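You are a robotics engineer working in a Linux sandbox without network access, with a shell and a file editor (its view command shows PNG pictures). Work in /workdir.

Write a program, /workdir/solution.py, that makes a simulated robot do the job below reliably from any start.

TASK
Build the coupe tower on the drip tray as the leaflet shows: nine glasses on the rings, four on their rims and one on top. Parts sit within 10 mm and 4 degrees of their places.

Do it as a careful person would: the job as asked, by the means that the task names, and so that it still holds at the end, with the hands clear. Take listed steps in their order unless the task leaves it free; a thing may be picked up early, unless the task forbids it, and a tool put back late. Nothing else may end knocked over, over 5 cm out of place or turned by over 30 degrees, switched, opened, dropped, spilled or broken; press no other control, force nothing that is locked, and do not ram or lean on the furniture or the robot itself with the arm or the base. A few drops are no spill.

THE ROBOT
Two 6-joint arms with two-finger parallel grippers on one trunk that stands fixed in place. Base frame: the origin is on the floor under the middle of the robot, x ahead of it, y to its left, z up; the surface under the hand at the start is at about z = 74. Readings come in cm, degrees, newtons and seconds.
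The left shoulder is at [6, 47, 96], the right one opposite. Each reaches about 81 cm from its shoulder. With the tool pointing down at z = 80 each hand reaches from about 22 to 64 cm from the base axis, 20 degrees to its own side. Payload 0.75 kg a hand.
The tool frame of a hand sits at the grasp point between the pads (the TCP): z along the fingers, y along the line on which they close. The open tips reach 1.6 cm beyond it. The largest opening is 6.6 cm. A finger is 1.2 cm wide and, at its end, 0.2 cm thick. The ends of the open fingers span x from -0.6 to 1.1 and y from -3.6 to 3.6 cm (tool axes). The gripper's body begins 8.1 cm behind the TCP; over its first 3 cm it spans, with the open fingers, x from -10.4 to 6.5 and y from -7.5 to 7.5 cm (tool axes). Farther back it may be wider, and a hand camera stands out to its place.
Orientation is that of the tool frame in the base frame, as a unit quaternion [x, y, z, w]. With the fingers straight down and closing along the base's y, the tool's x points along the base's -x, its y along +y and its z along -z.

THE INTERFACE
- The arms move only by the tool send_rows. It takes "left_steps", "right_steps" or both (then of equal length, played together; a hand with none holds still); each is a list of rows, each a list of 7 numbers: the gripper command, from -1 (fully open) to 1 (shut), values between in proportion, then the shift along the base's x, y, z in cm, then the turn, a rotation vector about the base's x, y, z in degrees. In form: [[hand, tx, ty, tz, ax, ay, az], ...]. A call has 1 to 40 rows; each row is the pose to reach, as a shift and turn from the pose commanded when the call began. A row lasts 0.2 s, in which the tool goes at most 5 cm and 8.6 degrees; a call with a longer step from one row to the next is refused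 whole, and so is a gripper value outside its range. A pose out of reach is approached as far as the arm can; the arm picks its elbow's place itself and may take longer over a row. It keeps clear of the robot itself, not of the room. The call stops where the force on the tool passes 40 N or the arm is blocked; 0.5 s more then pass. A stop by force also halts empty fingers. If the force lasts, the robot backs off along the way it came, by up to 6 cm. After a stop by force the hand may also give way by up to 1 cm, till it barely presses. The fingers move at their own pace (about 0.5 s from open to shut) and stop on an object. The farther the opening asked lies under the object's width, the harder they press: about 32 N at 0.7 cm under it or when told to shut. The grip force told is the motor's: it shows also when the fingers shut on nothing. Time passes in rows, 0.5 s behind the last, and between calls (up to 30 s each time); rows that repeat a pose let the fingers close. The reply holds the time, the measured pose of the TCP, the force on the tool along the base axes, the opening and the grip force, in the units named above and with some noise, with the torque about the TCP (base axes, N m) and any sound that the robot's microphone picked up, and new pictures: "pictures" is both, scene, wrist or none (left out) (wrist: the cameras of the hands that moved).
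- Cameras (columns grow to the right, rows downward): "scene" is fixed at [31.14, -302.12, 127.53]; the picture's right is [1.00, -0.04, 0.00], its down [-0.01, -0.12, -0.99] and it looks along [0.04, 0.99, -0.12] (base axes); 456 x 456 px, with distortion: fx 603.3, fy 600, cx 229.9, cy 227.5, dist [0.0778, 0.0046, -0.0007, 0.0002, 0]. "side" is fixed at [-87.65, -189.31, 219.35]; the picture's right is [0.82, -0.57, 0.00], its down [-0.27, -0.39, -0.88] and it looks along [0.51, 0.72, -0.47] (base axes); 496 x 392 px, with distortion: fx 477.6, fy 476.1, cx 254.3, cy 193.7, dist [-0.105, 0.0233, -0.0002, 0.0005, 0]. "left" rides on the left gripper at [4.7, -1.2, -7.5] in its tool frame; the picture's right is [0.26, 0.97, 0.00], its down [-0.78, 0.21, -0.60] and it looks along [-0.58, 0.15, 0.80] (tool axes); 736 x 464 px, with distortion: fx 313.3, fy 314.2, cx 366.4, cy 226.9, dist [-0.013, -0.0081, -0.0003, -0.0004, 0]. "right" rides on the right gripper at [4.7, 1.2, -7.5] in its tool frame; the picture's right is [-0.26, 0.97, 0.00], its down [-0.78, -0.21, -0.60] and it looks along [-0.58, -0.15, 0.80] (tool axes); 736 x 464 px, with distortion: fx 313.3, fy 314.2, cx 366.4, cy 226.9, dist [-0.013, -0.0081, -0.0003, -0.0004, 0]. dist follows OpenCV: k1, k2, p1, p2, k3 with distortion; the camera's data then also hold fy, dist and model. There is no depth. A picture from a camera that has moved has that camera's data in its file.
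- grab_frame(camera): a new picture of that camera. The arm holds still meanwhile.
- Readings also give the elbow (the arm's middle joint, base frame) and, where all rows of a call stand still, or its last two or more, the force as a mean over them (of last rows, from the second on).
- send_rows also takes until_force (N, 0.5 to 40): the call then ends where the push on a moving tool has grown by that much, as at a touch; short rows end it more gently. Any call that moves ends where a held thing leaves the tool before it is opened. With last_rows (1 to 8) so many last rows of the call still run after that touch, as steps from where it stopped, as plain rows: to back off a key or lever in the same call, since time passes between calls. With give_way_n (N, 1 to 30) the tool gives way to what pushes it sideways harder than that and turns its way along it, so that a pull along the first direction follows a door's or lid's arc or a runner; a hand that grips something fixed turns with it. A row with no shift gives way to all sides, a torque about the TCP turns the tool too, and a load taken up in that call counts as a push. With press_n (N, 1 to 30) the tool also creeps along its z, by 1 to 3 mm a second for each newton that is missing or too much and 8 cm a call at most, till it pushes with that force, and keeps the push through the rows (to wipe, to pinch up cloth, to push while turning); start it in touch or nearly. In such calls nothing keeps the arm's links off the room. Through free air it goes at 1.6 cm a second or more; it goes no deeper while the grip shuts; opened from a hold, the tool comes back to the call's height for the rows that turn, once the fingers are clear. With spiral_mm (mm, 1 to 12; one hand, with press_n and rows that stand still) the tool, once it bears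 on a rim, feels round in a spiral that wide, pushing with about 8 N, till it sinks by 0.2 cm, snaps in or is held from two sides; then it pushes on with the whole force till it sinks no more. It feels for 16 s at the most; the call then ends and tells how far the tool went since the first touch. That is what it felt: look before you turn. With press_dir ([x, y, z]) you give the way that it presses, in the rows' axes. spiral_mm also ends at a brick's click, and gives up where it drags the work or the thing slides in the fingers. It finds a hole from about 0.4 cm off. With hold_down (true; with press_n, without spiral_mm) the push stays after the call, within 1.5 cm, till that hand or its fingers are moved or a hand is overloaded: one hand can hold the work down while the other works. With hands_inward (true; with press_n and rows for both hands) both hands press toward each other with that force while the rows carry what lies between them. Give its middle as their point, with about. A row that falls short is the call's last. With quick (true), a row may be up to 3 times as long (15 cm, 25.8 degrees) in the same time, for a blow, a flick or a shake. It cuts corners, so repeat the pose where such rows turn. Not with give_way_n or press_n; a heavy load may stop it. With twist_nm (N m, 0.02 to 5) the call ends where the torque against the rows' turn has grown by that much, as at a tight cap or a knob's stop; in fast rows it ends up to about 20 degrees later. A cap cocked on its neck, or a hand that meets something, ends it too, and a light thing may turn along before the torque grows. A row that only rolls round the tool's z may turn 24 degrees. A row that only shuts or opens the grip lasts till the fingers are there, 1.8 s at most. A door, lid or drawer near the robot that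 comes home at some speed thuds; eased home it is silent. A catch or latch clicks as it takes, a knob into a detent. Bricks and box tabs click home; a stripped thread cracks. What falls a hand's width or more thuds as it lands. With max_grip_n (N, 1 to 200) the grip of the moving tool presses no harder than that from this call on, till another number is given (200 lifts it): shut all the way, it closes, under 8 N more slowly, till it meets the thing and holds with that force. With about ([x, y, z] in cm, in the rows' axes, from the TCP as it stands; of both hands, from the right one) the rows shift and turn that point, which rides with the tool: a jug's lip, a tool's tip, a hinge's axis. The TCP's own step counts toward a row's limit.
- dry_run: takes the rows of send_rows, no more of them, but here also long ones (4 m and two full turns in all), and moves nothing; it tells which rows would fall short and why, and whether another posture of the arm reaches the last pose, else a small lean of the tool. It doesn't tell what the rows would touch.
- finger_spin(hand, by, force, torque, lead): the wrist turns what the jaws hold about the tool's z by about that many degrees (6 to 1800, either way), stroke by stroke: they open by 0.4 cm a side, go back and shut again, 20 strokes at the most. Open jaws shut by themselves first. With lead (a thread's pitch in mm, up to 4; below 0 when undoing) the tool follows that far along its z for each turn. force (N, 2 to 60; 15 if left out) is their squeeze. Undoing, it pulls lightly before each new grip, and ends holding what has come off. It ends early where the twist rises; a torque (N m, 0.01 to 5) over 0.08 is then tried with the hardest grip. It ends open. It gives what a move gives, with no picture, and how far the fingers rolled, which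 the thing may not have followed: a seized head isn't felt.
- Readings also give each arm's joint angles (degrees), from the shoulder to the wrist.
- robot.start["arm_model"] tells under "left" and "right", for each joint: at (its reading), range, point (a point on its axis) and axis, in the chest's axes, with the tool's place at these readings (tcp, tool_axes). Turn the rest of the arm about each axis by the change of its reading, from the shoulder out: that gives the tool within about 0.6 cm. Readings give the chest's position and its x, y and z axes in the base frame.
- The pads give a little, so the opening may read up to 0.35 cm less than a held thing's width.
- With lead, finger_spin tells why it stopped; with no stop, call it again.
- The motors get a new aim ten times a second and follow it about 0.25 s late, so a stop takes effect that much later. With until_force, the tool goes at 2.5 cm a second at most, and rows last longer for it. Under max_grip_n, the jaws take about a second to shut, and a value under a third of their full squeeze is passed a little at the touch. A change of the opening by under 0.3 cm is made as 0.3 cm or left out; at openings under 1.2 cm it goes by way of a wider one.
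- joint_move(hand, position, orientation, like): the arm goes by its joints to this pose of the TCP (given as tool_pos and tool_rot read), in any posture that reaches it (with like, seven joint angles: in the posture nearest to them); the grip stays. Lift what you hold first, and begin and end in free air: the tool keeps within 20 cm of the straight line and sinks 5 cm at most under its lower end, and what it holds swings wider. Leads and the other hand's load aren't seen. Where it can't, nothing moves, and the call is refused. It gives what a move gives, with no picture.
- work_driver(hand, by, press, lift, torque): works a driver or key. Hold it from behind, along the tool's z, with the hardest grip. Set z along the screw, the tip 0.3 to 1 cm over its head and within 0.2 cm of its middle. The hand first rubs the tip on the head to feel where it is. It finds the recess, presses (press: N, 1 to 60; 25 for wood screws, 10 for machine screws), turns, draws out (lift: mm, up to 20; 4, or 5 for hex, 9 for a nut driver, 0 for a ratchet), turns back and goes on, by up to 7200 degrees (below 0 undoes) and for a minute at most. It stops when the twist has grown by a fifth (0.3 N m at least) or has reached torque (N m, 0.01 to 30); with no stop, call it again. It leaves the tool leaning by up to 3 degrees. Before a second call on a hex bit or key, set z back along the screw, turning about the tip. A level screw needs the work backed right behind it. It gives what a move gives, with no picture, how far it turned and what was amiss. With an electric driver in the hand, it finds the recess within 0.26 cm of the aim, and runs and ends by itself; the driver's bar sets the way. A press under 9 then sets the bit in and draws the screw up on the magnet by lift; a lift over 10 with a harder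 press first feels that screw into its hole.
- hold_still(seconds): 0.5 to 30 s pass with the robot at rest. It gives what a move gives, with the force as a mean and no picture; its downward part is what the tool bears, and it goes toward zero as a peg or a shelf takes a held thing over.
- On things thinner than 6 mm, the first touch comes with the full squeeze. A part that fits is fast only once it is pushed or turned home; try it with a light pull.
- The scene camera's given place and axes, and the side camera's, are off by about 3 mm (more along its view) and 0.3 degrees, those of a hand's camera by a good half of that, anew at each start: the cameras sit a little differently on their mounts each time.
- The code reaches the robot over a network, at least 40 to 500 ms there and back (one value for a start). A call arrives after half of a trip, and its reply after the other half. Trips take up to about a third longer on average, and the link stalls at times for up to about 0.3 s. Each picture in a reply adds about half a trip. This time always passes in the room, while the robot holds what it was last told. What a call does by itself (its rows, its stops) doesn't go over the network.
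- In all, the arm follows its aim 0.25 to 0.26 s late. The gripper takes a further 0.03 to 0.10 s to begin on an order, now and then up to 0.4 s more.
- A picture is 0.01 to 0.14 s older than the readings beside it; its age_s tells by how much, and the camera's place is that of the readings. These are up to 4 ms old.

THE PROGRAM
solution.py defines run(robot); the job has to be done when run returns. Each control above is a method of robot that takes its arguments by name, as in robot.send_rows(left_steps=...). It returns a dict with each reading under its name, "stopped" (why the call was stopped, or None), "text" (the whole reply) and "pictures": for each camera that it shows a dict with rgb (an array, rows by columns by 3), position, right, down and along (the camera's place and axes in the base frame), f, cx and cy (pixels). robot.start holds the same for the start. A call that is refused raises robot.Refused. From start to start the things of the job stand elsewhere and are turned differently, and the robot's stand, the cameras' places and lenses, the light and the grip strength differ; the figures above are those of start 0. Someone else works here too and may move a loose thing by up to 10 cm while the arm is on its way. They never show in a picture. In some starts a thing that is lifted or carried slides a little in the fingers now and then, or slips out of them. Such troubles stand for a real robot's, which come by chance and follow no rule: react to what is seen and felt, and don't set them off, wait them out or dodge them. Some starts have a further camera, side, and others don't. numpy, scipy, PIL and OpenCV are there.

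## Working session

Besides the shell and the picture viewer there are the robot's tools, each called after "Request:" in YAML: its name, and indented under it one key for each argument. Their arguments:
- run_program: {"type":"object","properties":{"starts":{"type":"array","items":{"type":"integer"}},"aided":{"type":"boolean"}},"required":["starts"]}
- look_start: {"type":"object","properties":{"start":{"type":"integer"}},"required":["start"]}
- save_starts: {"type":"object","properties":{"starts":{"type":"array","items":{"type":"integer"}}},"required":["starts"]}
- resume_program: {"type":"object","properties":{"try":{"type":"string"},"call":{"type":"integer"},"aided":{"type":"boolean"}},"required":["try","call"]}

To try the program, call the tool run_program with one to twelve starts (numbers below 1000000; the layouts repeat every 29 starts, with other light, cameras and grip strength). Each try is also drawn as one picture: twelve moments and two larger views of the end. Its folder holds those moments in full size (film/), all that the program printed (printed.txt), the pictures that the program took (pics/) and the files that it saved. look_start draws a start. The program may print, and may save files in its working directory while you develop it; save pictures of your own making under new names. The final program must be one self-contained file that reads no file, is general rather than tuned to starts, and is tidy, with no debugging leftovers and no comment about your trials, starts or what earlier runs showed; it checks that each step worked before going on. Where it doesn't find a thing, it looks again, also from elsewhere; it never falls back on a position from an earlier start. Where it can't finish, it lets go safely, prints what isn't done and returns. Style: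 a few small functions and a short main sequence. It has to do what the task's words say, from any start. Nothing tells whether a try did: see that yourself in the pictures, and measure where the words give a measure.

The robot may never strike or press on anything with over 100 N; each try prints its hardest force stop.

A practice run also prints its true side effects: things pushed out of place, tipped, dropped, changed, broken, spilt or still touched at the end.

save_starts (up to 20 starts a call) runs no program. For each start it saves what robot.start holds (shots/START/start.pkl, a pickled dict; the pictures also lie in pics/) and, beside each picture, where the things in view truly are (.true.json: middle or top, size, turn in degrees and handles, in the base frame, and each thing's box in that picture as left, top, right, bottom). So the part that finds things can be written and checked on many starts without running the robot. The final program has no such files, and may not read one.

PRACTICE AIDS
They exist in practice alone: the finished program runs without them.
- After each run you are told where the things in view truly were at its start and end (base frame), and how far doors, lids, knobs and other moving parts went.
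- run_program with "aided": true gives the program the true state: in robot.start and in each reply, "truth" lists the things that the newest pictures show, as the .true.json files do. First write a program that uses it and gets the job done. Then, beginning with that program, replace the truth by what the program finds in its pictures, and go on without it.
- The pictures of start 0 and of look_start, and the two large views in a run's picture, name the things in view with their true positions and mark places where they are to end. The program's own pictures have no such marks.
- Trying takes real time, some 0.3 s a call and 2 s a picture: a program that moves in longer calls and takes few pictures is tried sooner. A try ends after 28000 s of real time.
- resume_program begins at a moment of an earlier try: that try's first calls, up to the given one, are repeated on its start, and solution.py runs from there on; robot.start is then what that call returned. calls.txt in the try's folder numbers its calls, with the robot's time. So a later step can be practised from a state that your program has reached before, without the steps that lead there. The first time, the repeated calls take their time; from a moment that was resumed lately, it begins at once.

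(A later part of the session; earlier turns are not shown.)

View /workdir/dev/lay_a.png

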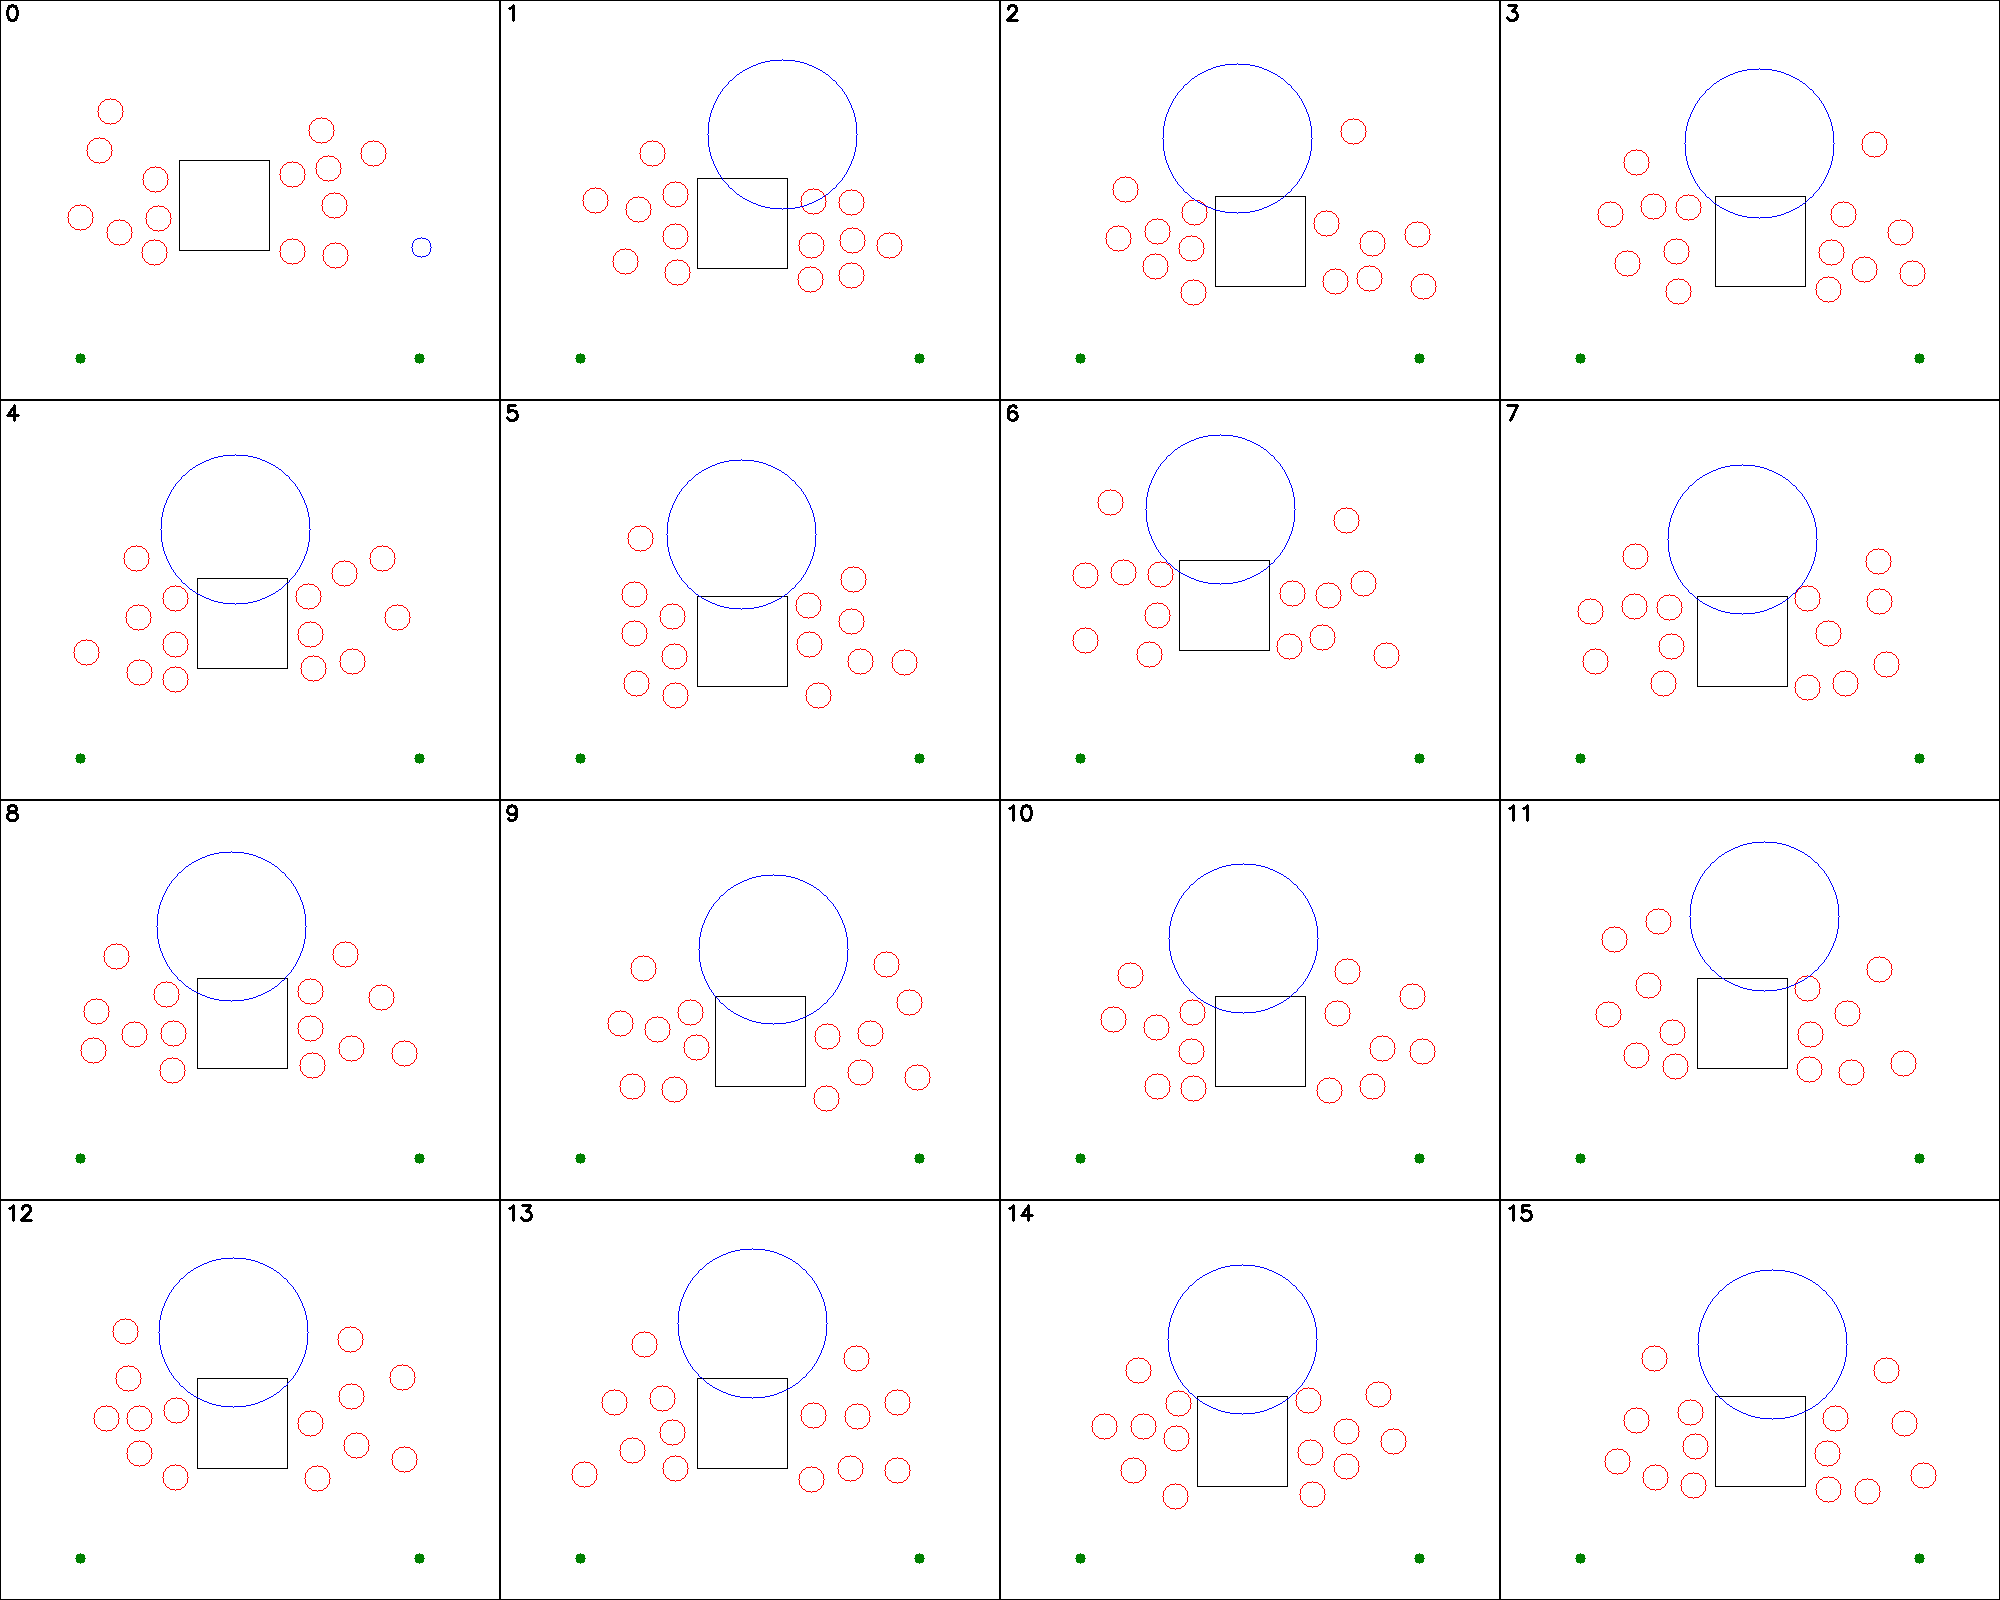

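View /workdir/dev/lay_b.png

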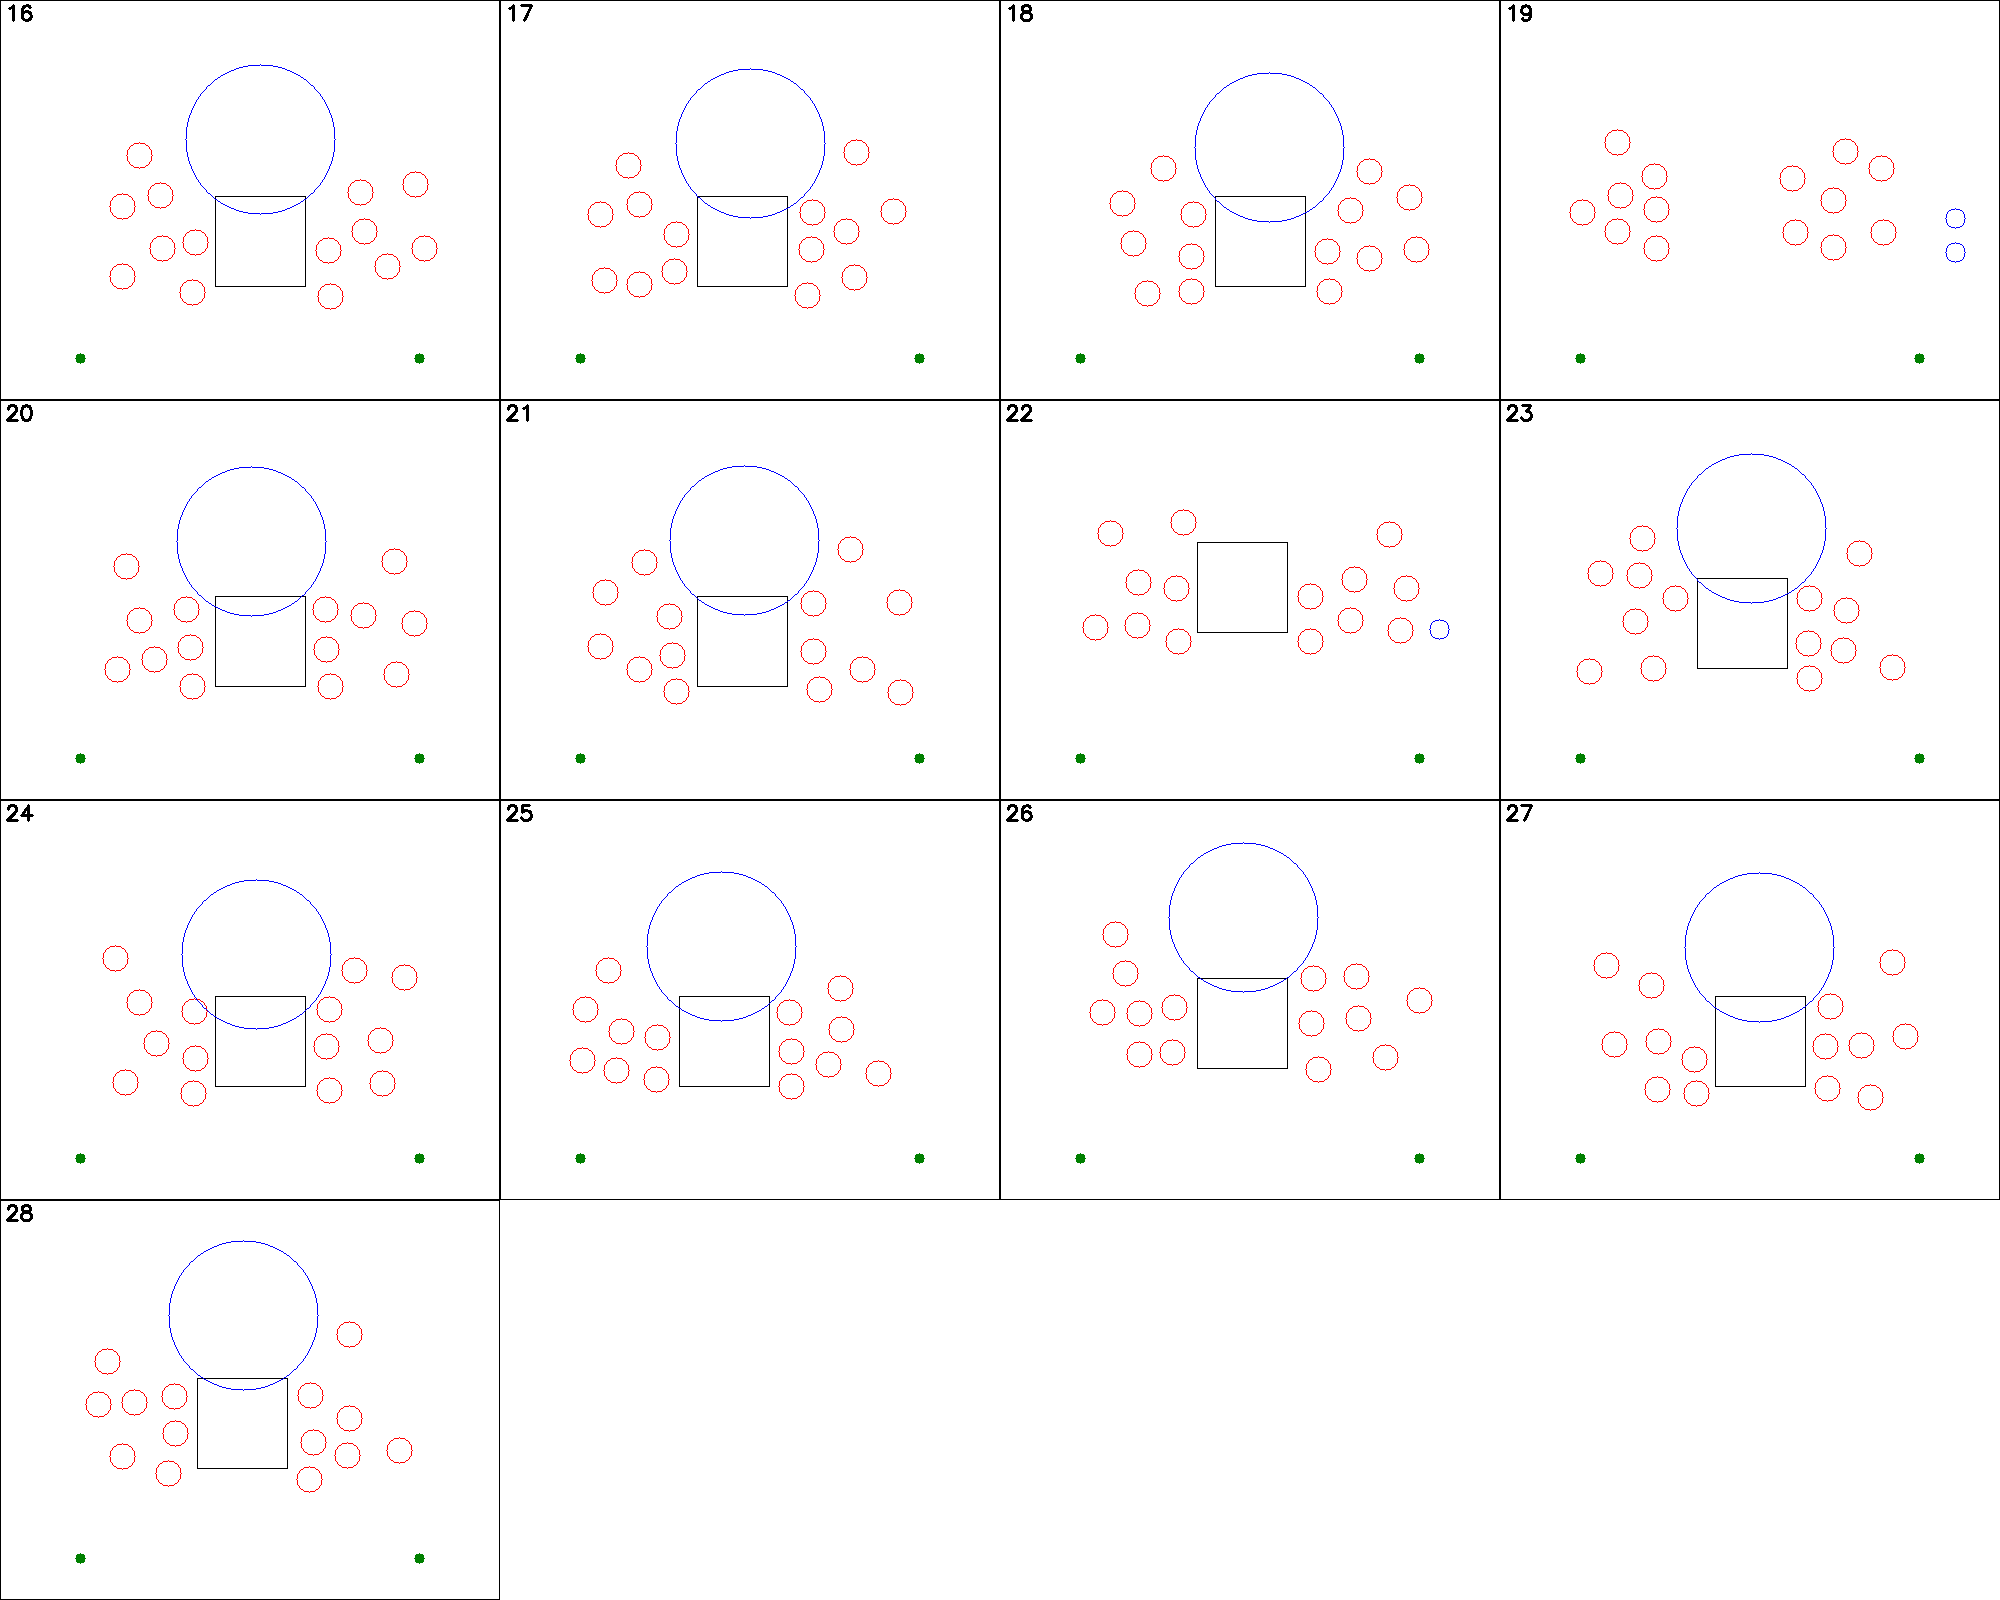

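```bash
cd /workdir; python3 -c "
import cv2,numpy as np
ims=[cv2.imread(f'shots/{s}/pics/000_{c}.png') for s,c in [(1,'left'),(1,'right'),(3,'left'),(3,'right'),(19,'left'),(19,'right')]]
cv2.imwrite('dev/v.png',np.vstack([np.hstack(ims[i*2:i*2+2]) for i in range(3)]))
"
```

```text
(no output)
```

View /workdir/dev/v.png

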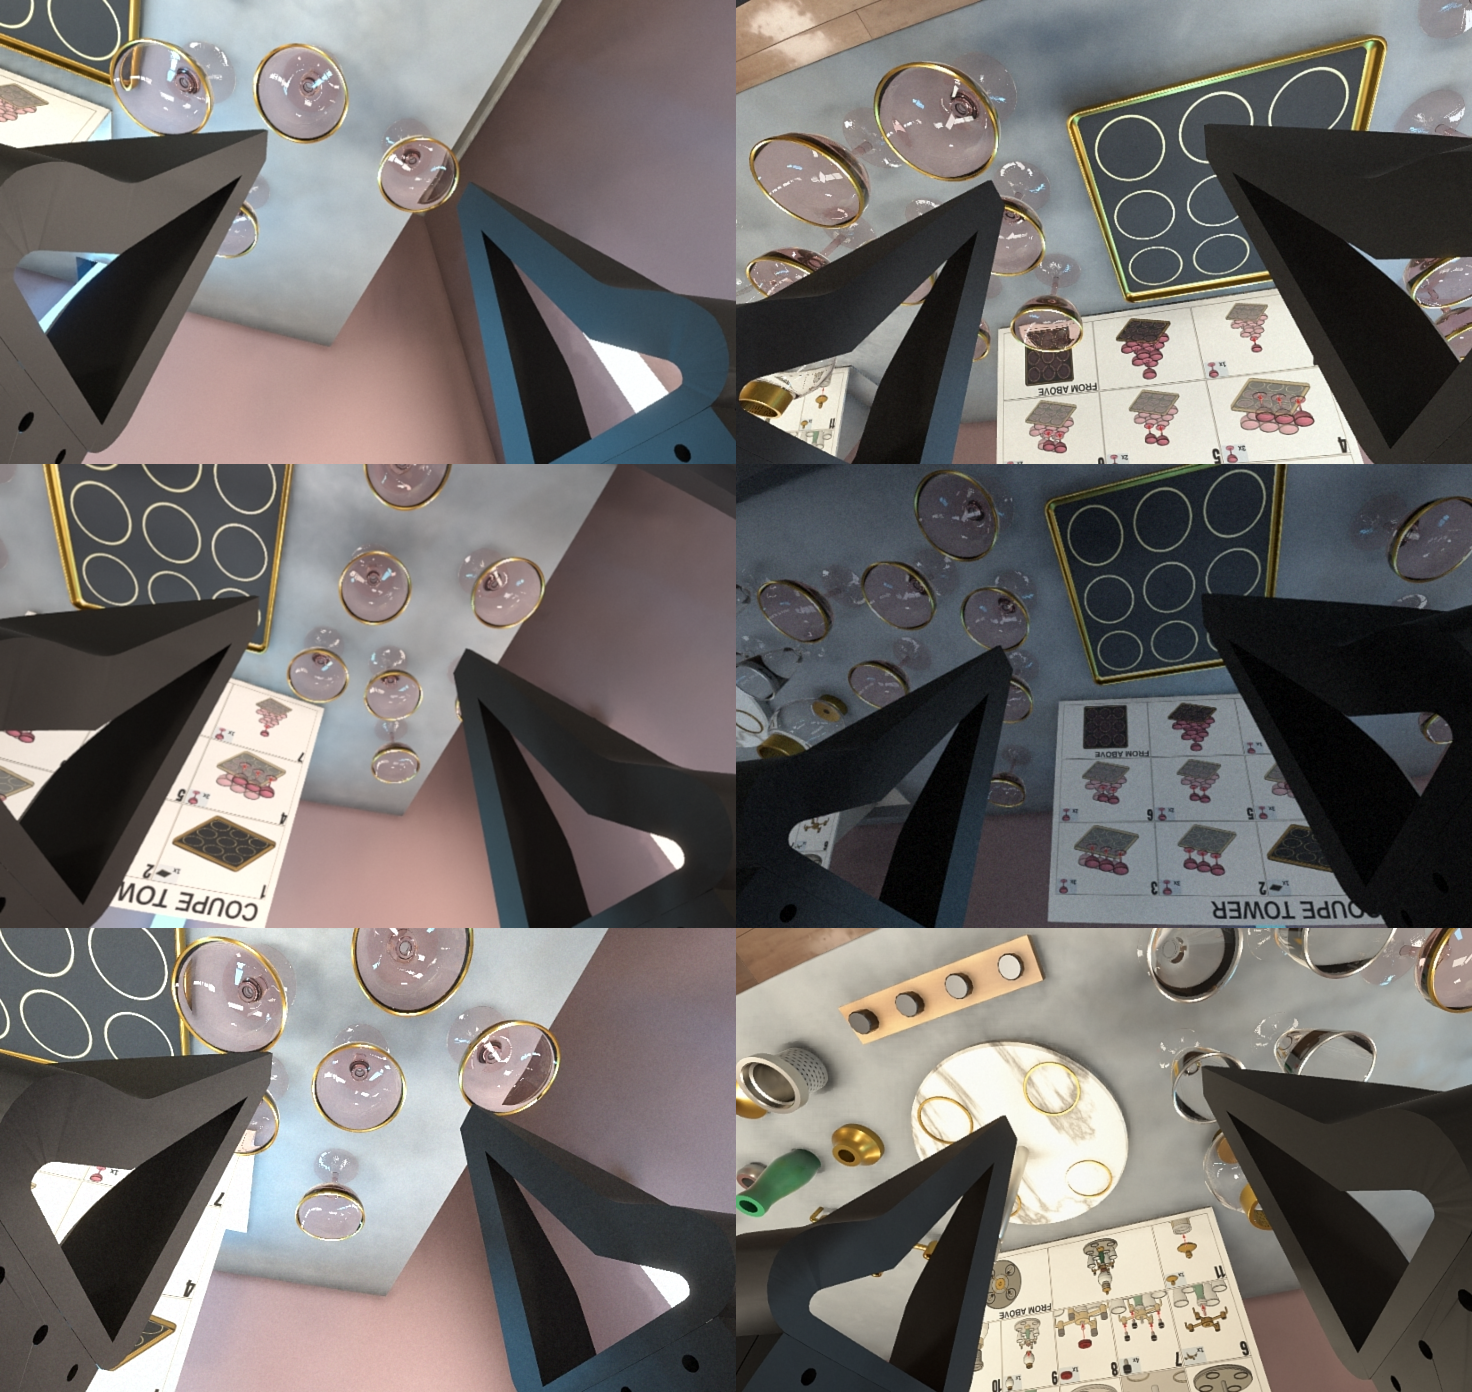

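```bash
cd /workdir; cat > dev/base.py <<'E'
import pickle
import numpy as np
import cv2
from scipy.spatial.transform import Rotation as Rot

DOWN = np.array([[-1., 0, 0], [0, 1, 0], [0, 0, -1]])
LOG = []

def rot(axis, deg):
    return Rot.from_euler(axis, deg, degrees=True).as_matrix()

def tool(az, tilt, roll=0):
    """fingers lean by tilt toward azimuth az; roll 0: camera on the near/lower side"""
    return rot('z', az) @ rot('y', -tilt) @ DOWN @ rot('z', roll)

def slim(r):
    o = {k: v for k, v in r.items() if k not in ('text',)}
    return o

class Arm:
    def __init__(s, robot, name):
        s.robot, s.name = robot, name
        s.take(robot.start)
        s.cp, s.cR, s.grip = s.p.copy(), s.R.copy(), -1.0
    def take(s, r):
        s.r = r
        s.p = np.array(r[s.name + '_tool_pos'], float)
        s.R = Rot.from_quat(r[s.name + '_tool_rot']).as_matrix()
    def go(s, p=None, R=None, grip=None, step=3.0, turn=6.0, hold=0, tag='', **kw):
        p = s.cp if p is None else np.array(p, float)
        R = s.cR if R is None else R
        if grip is not None: s.grip = grip
        d = p - s.cp
        w = Rot.from_matrix(R @ s.cR.T).as_rotvec(degrees=True)
        n = int(max(1, np.ceil(np.linalg.norm(d) / step), np.ceil(np.linalg.norm(w) / turn)))
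        rows = [[s.grip, *(d * (i + 1) / n), *(w * (i + 1) / n)] for i in range(n)]
        rows += [rows[-1]] * hold
        r = s.robot.send_rows(**{s.name + '_steps': [[float(v) for v in x] for x in rows]}, **kw)
        s.cp, s.cR = p.copy(), R.copy()
        s.take(r)
        e = Rot.from_matrix(s.R @ s.cR.T).as_rotvec(degrees=True)
        print(s.name, tag, 't', r['clock'], 'cmd', s.cp.round(2), 'err', (s.p - s.cp).round(2), e.round(1), 'w', r[s.name + '_width'], r[s.name + '_gripper_force'], 'F', r[s.name + '_wrist_force'], 'q', r[s.name + '_joint angles'], r['stopped'] or '')
        LOG.append(dict(arm=s.name, tag=tag, cp=s.cp.copy(), cR=s.cR.copy(), r=slim(r)))
        return r
    def look(s, tag=''):
        r = s.robot.grab_frame(camera=s.name)
        LOG.append(dict(arm=s.name, tag='pic ' + tag, cp=s.cp.copy(), cR=s.cR.copy(), r=slim(r)))
        return r

def dump():
    pickle.dump(LOG, open('log.pkl', 'wb'))
E
cat > dev/e1.py <<'E'
def run(robot):
    L, R = Arm(robot, 'left'), Arm(robot, 'right')
    L.go([30, 35, 108], tool(-20, 0))
    R.go([42, -6, 100], tool(15, 25), hold=2)
    r = R.look('leaflet'); print(r['text']); print(r.keys())
    R.go([47, -2, 92], tool(10, 15), grip=1, hold=3)
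    R.look('leaflet2')
    R.go([30, -3, 100], tool(60, 20), grip=-1, hold=2)
    R.go([32, 6, 84], tool(80, 45), hold=2)
    R.look('side of glass')
    R.go([32, 10, 82], tool(80, 50), hold=2)
    R.look('side of glass')
    R.go([30, 0, 105], tool(80, 50), hold=2)
    L.go([30, 22, 102], tool(0, 0), hold=2)
    R.look('hand')
    L.go([30, 22, 102], tool(-90, 0), hold=2)
    R.look('hand')
    L.go([30, 22, 102], tool(-90, 0), grip=1, hold=4)
    R.look('hand')
    L.go([30, 22, 102], tool(0, 0), grip=1, hold=4)
    R.look('hand')
    dump()
E
cat dev/base.py dev/e1.py > solution.py
```

```text
(no output)
```

Request:
run_program:
  starts: [10]
  aided: true

```text
start 10: the program ran to its end; ended at 32 s after 19 calls; force stops 0; side effects: none; picture: runs/003_start10/film.png
truly, at the start (base frame, cm): coupe middle [25.3, 15.6, 78.4], turned 84.0 degrees; coupe middle [35.7, 16.3, 78.4], turned 87.0 degrees; coupe middle [46.4, 16.1, 78.4], turned 93.0 degrees; coupe middle [26.0, 25.7, 78.4], turned 83.0 degrees; coupe middle [42.5, 25.9, 78.4], turned 91.0 degrees; coupe middle [56.8, 33.3, 78.4], turned 33.0 degrees; coupe middle [44.7, 37.8, 78.4], turned 71.0 degrees; coupe middle [24.8, -22.1, 78.4], turned 72.0 degrees; coupe middle [35.6, -48.0, 78.4], turned -13.0 degrees; coupe middle [46.2, -24.4, 78.4], turned 95.0 degrees; coupe middle [36.4, -36.7, 78.4], turned -89.0 degrees; coupe middle [51.0, -45.1, 78.4], turned -36.0 degrees; coupe middle [58.0, -27.0, 78.4], turned 147.0 degrees; coupe middle [26.0, -33.9, 78.4], turned -94.0 degrees; drip tray middle [38.5, -3.0, 74.8], turned -90.0 degrees; tower leaflet middle [67.2, 1.7, 87.3], turned -94.0 degrees
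truly, at the end (base frame, cm): coupe middle [25.3, 15.6, 78.4], turned 84.0 degrees; coupe middle [35.7, 16.3, 78.4], turned 87.0 degrees; coupe middle [46.4, 16.1, 78.4], turned 93.0 degrees; coupe middle [26.0, 25.7, 78.4], turned 83.0 degrees; coupe middle [42.5, 25.9, 78.4], turned 91.0 degrees; coupe middle [56.8, 33.3, 78.4], turned 33.0 degrees; coupe middle [44.7, 37.8, 78.4], turned 71.0 degrees; coupe middle [24.8, -22.1, 78.4], turned 72.0 degrees; coupe middle [35.6, -48.0, 78.4], turned -13.0 degrees; coupe middle [46.2, -24.4, 78.4], turned 95.0 degrees; coupe middle [36.4, -36.7, 78.4], turned -89.0 degrees; coupe middle [51.0, -45.1, 78.4], turned -36.0 degrees; coupe middle [58.0, -27.0, 78.4], turned 147.0 degrees; coupe middle [26.0, -33.9, 78.4], turned -94.0 degrees; drip tray middle [38.5, -3.0, 74.8], turned -90.0 degrees; tower leaflet middle [67.2, 1.7, 87.3], turned -94.0 degrees
left  t 1.9 cmd [ 30.  35. 108.] err [ 0.41 -0.3  -0.01] [-0.4  0.4  0.1] w 6.59 0.0 F [5.6, -2.1, 2.1] q [26.3, -16.1, 0.0, 103.2, 0.6, 93.0, 6.5] 
right  t 4.0 cmd [ 42.  -6. 100.] err [-0.14 -0.34  0.2 ] [0.1 0.4 0.1] w 6.59 0.0 F [-6.3, -9.2, -2.5] q [54.1, 23.9, 0.0, 71.2, -16.5, 66.2, 43.2] 
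taken
dict_keys(['stopped', 'text', 'taken', 'truth', 'pictures'])
right  t 6.5 cmd [47. -2. 92.] err [-0.19 -0.05  0.12] [ 0.3 -0.2  0.2] w 0.0 23.2 F [-11.9, -15.0, -2.8] q [50.9, 49.1, 0.0, 40.3, -9.8, 78.9, 41.5] 
right  t 9.7 cmd [ 30.  -3. 100.] err [ 0.2   0.05 -1.15] [-1.3  1.6 -0.1] w 6.59 0.0 F [6.6, 11.8, 2.1] q [61.1, 17.0, 0.0, 82.8, 0.4, 62.1, 1.1] 
right  t 12.2 cmd [32.  6. 84.] err [-0.41 -0.23  0.36] [0. 1. 1.] w 6.59 0.3 F [-4.6, -5.1, 4.1] q [58.7, 34.8, 0.0, 93.7, 61.2, 18.5, -75.6] 
right  t 14.1 cmd [32. 10. 82.] err [-0.08 -0.48  0.18] [-0.2  1.3  0.8] w 6.59 0.0 F [-3.3, -7.8, 4.2] q [60.2, 42.3, 0.0, 87.1, 79.4, 16.6, -91.9] 
right  t 17.3 cmd [ 30.   0. 105.] err [ 0.04  0.15 -1.86] [-1.9  2.   0.8] w 6.59 0.0 F [-0.1, 0.8, -4.5] q [55.7, 8.7, 0.0, 97.2, 35.7, 34.8, -47.0] 
left  t 19.4 cmd [ 30.  22. 102.] err [-0.17  0.19  0.29] [-0.1  0.   0. ] w 6.59 0.2 F [-1.8, 2.2, -0.8] q [46.1, -2.5, 0.0, 100.1, 0.1, 82.3, 46.0] 
left  t 23.9 cmd [ 30.  22. 102.] err [-0.09  0.01  0.3 ] [-0.3  1.1  0.3] w 6.59 0.1 F [-4.5, 5.6, -2.9] q [45.7, -1.7, 0.0, 99.2, 1.0, 83.1, -44.2] 
left  t 26.3 cmd [ 30.  22. 102.] err [-0.08  0.    0.31] [-0.3  1.1  0.2] w 0.0 22.2 F [-1.0, 1.5, -1.2] q [45.7, -1.7, 0.0, 99.1, 1.0, 83.1, -44.5] 
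left  t 31.2 cmd [ 30.  22. 102.] err [ 0.11 -0.07  0.16] [ 0.   0.1 -0.3] w 0.0 21.3 F [1.7, -2.6, 2.3] q [46.1, -1.7, 0.0, 99.4, 0.1, 82.3, 45.6]
```

```bash
cd /workdir; ls runs/003_start10 runs/003_start10/pics; cat runs/003_start10/calls.txt | cut -c1-200 | head; python3 -c "
import cv2,numpy as np,glob
f=sorted(glob.glob('runs/003_start10/pics/*right.png'));print(f)
ims=[cv2.imread(x) for x in f[-8:]]
cv2.imwrite('dev/v.png',np.vstack([np.hstack(ims[i*2:i*2+2]) for i in range(4)]))
"
```

```text
runs/003_start10:
calls.txt
film
film.png
log.pkl
pics
printed.txt
solution.py

runs/003_start10/pics:
000_left.json
000_left.png
000_right.json
000_right.png
000_scene.json
000_scene.png
000_side.json
000_side.png
003_right.json
003_right.png
006_right.json
006_right.png
010_right.json
010_right.png
012_right.json
012_right.png
016_right.json
016_right.png
019_right.json
019_right.png
021_right.json
021_right.png
024_right.json
024_right.png
1 1.9 s send_rows
2 4.0 s send_rows
3 4.2 s grab_frame
4 6.5 s send_rows
5 6.7 s grab_frame
6 9.7 s send_rows
7 12.2 s send_rows
8 12.4 s grab_frame
9 14.1 s send_rows
10 14.3 s grab_frame
['runs/003_start10/pics/000_right.png', 'runs/003_start10/pics/003_right.png', 'runs/003_start10/pics/006_right.png', 'runs/003_start10/pics/010_right.png', 'runs/003_start10/pics/012_right.png', 'runs/003_start10/pics/016_right.png', 'runs/003_start10/pics/019_right.png', 'runs/003_start10/pics/021_right.png', 'runs/003_start10/pics/024_right.png']
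```

View /workdir/dev/v.png

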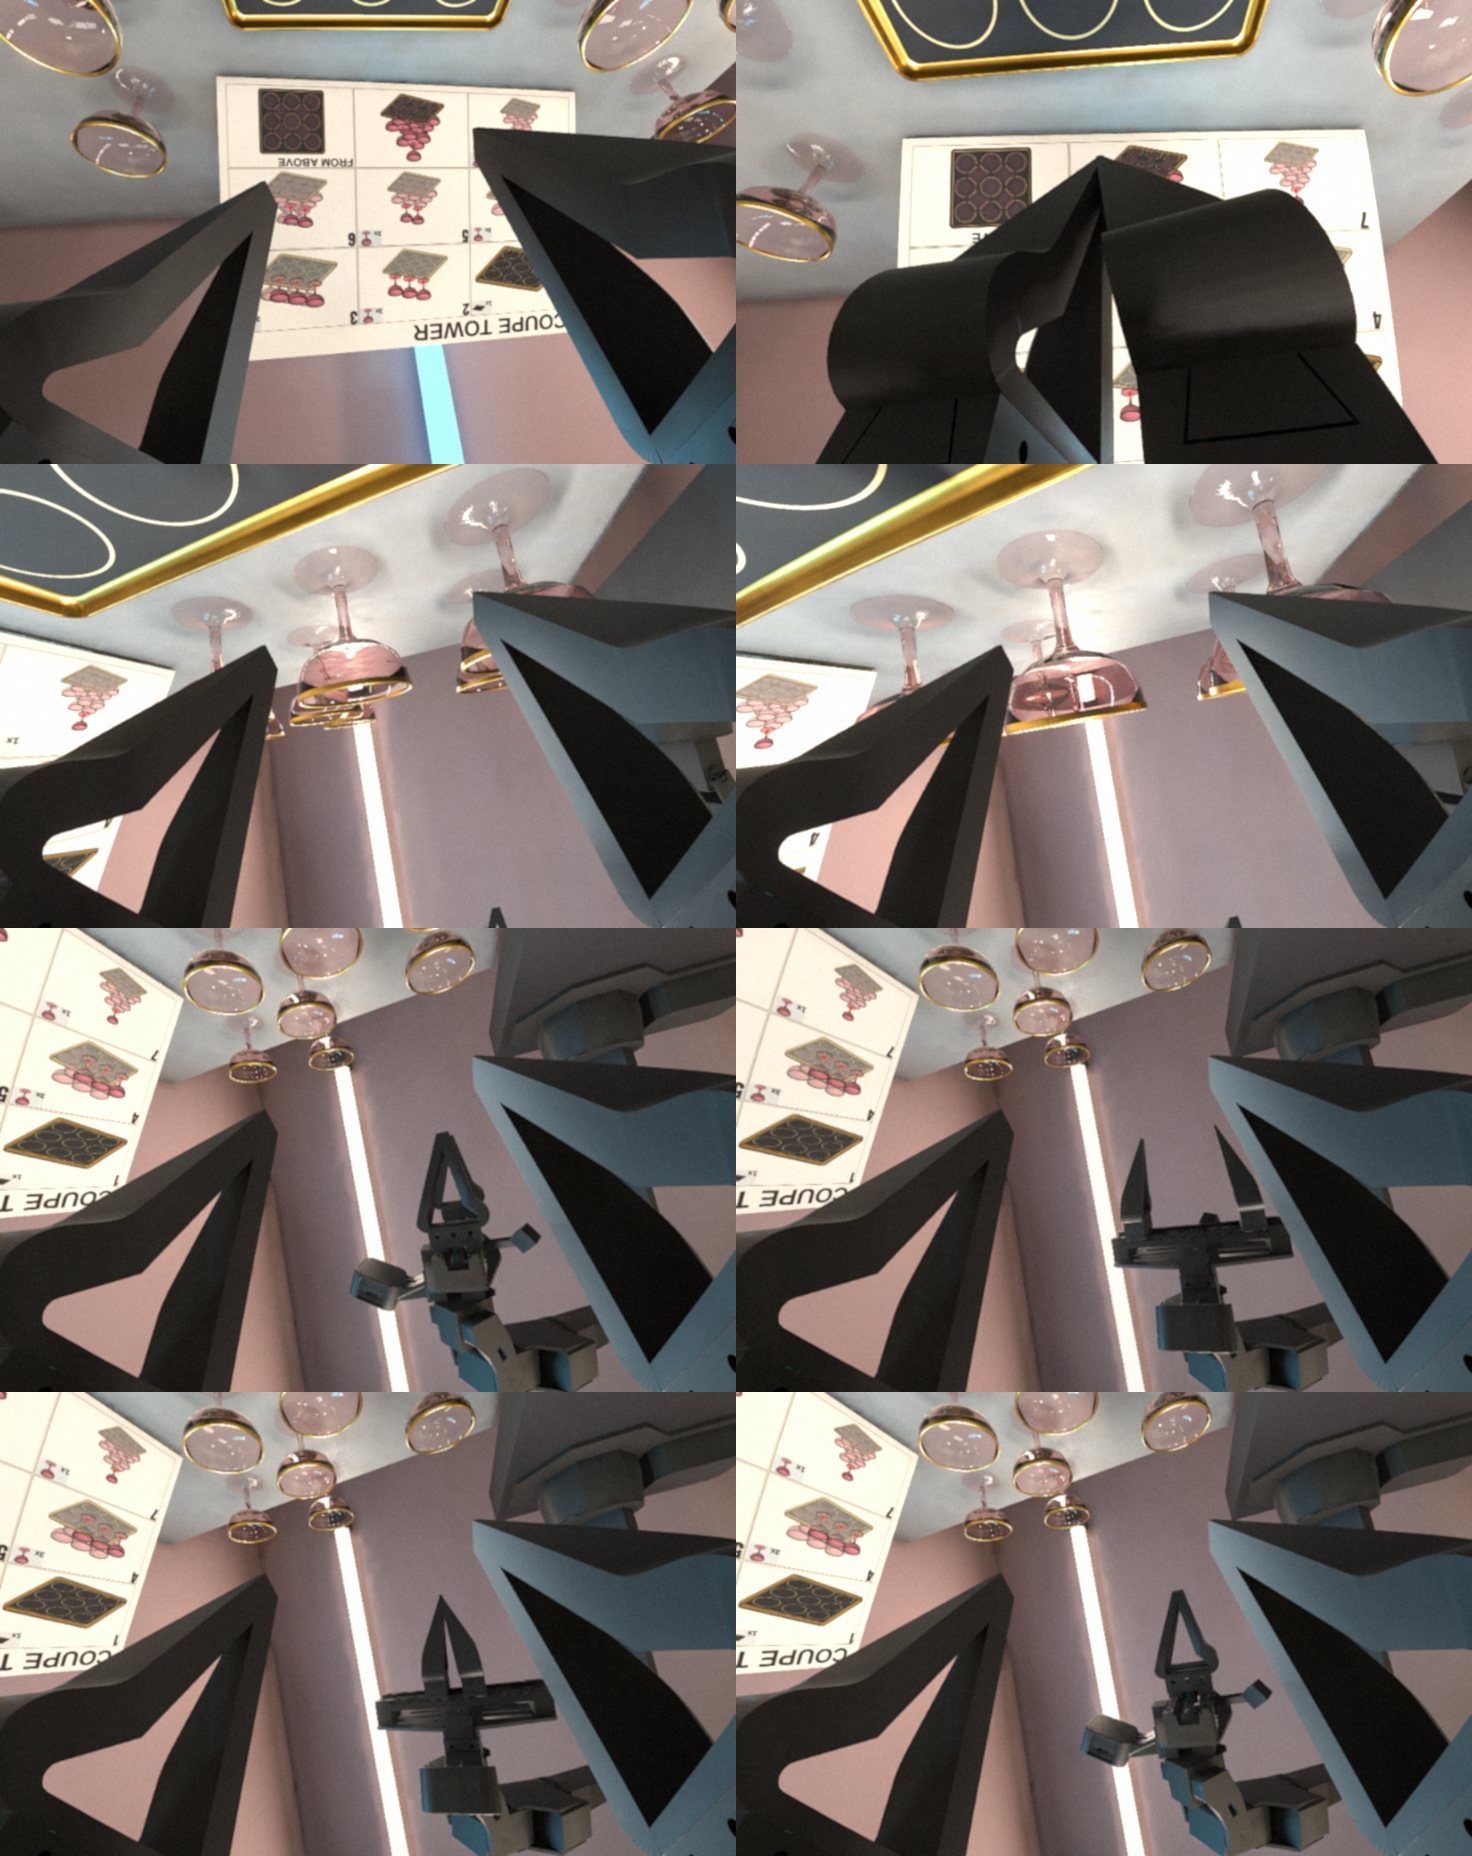

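```bash
cd /workdir; python3 -c "
import cv2,numpy as np,glob
a=cv2.imread('runs/003_start10/pics/003_right.png')[60:370,200:600][::-1,::-1]
a=cv2.resize(a,None,fx=3,fy=3,interpolation=cv2.INTER_CUBIC)
b=cv2.imread('runs/003_start10/pics/016_right.png')[20:330,0:200][::-1,::-1]
b=cv2.resize(b,None,fx=3,fy=3,interpolation=cv2.INTER_CUBIC)
cv2.imwrite('dev/v.png',np.hstack([b,a]))
c=cv2.imread('runs/003_start10/pics/012_right.png')[50:290,230:440][::-1,::-1]
c=cv2.resize(c,None,fx=4,fy=4,interpolation=cv2.INTER_CUBIC)
d=cv2.imread('runs/003_start10/pics/024_right.png')[190:430,335:545][::-1,::-1]
d=cv2.resize(d,None,fx=4,fy=4,interpolation=cv2.INTER_CUBIC)
cv2.imwrite('dev/v2.png',np.hstack([c,d]))
"
```

```text
(no output)
```

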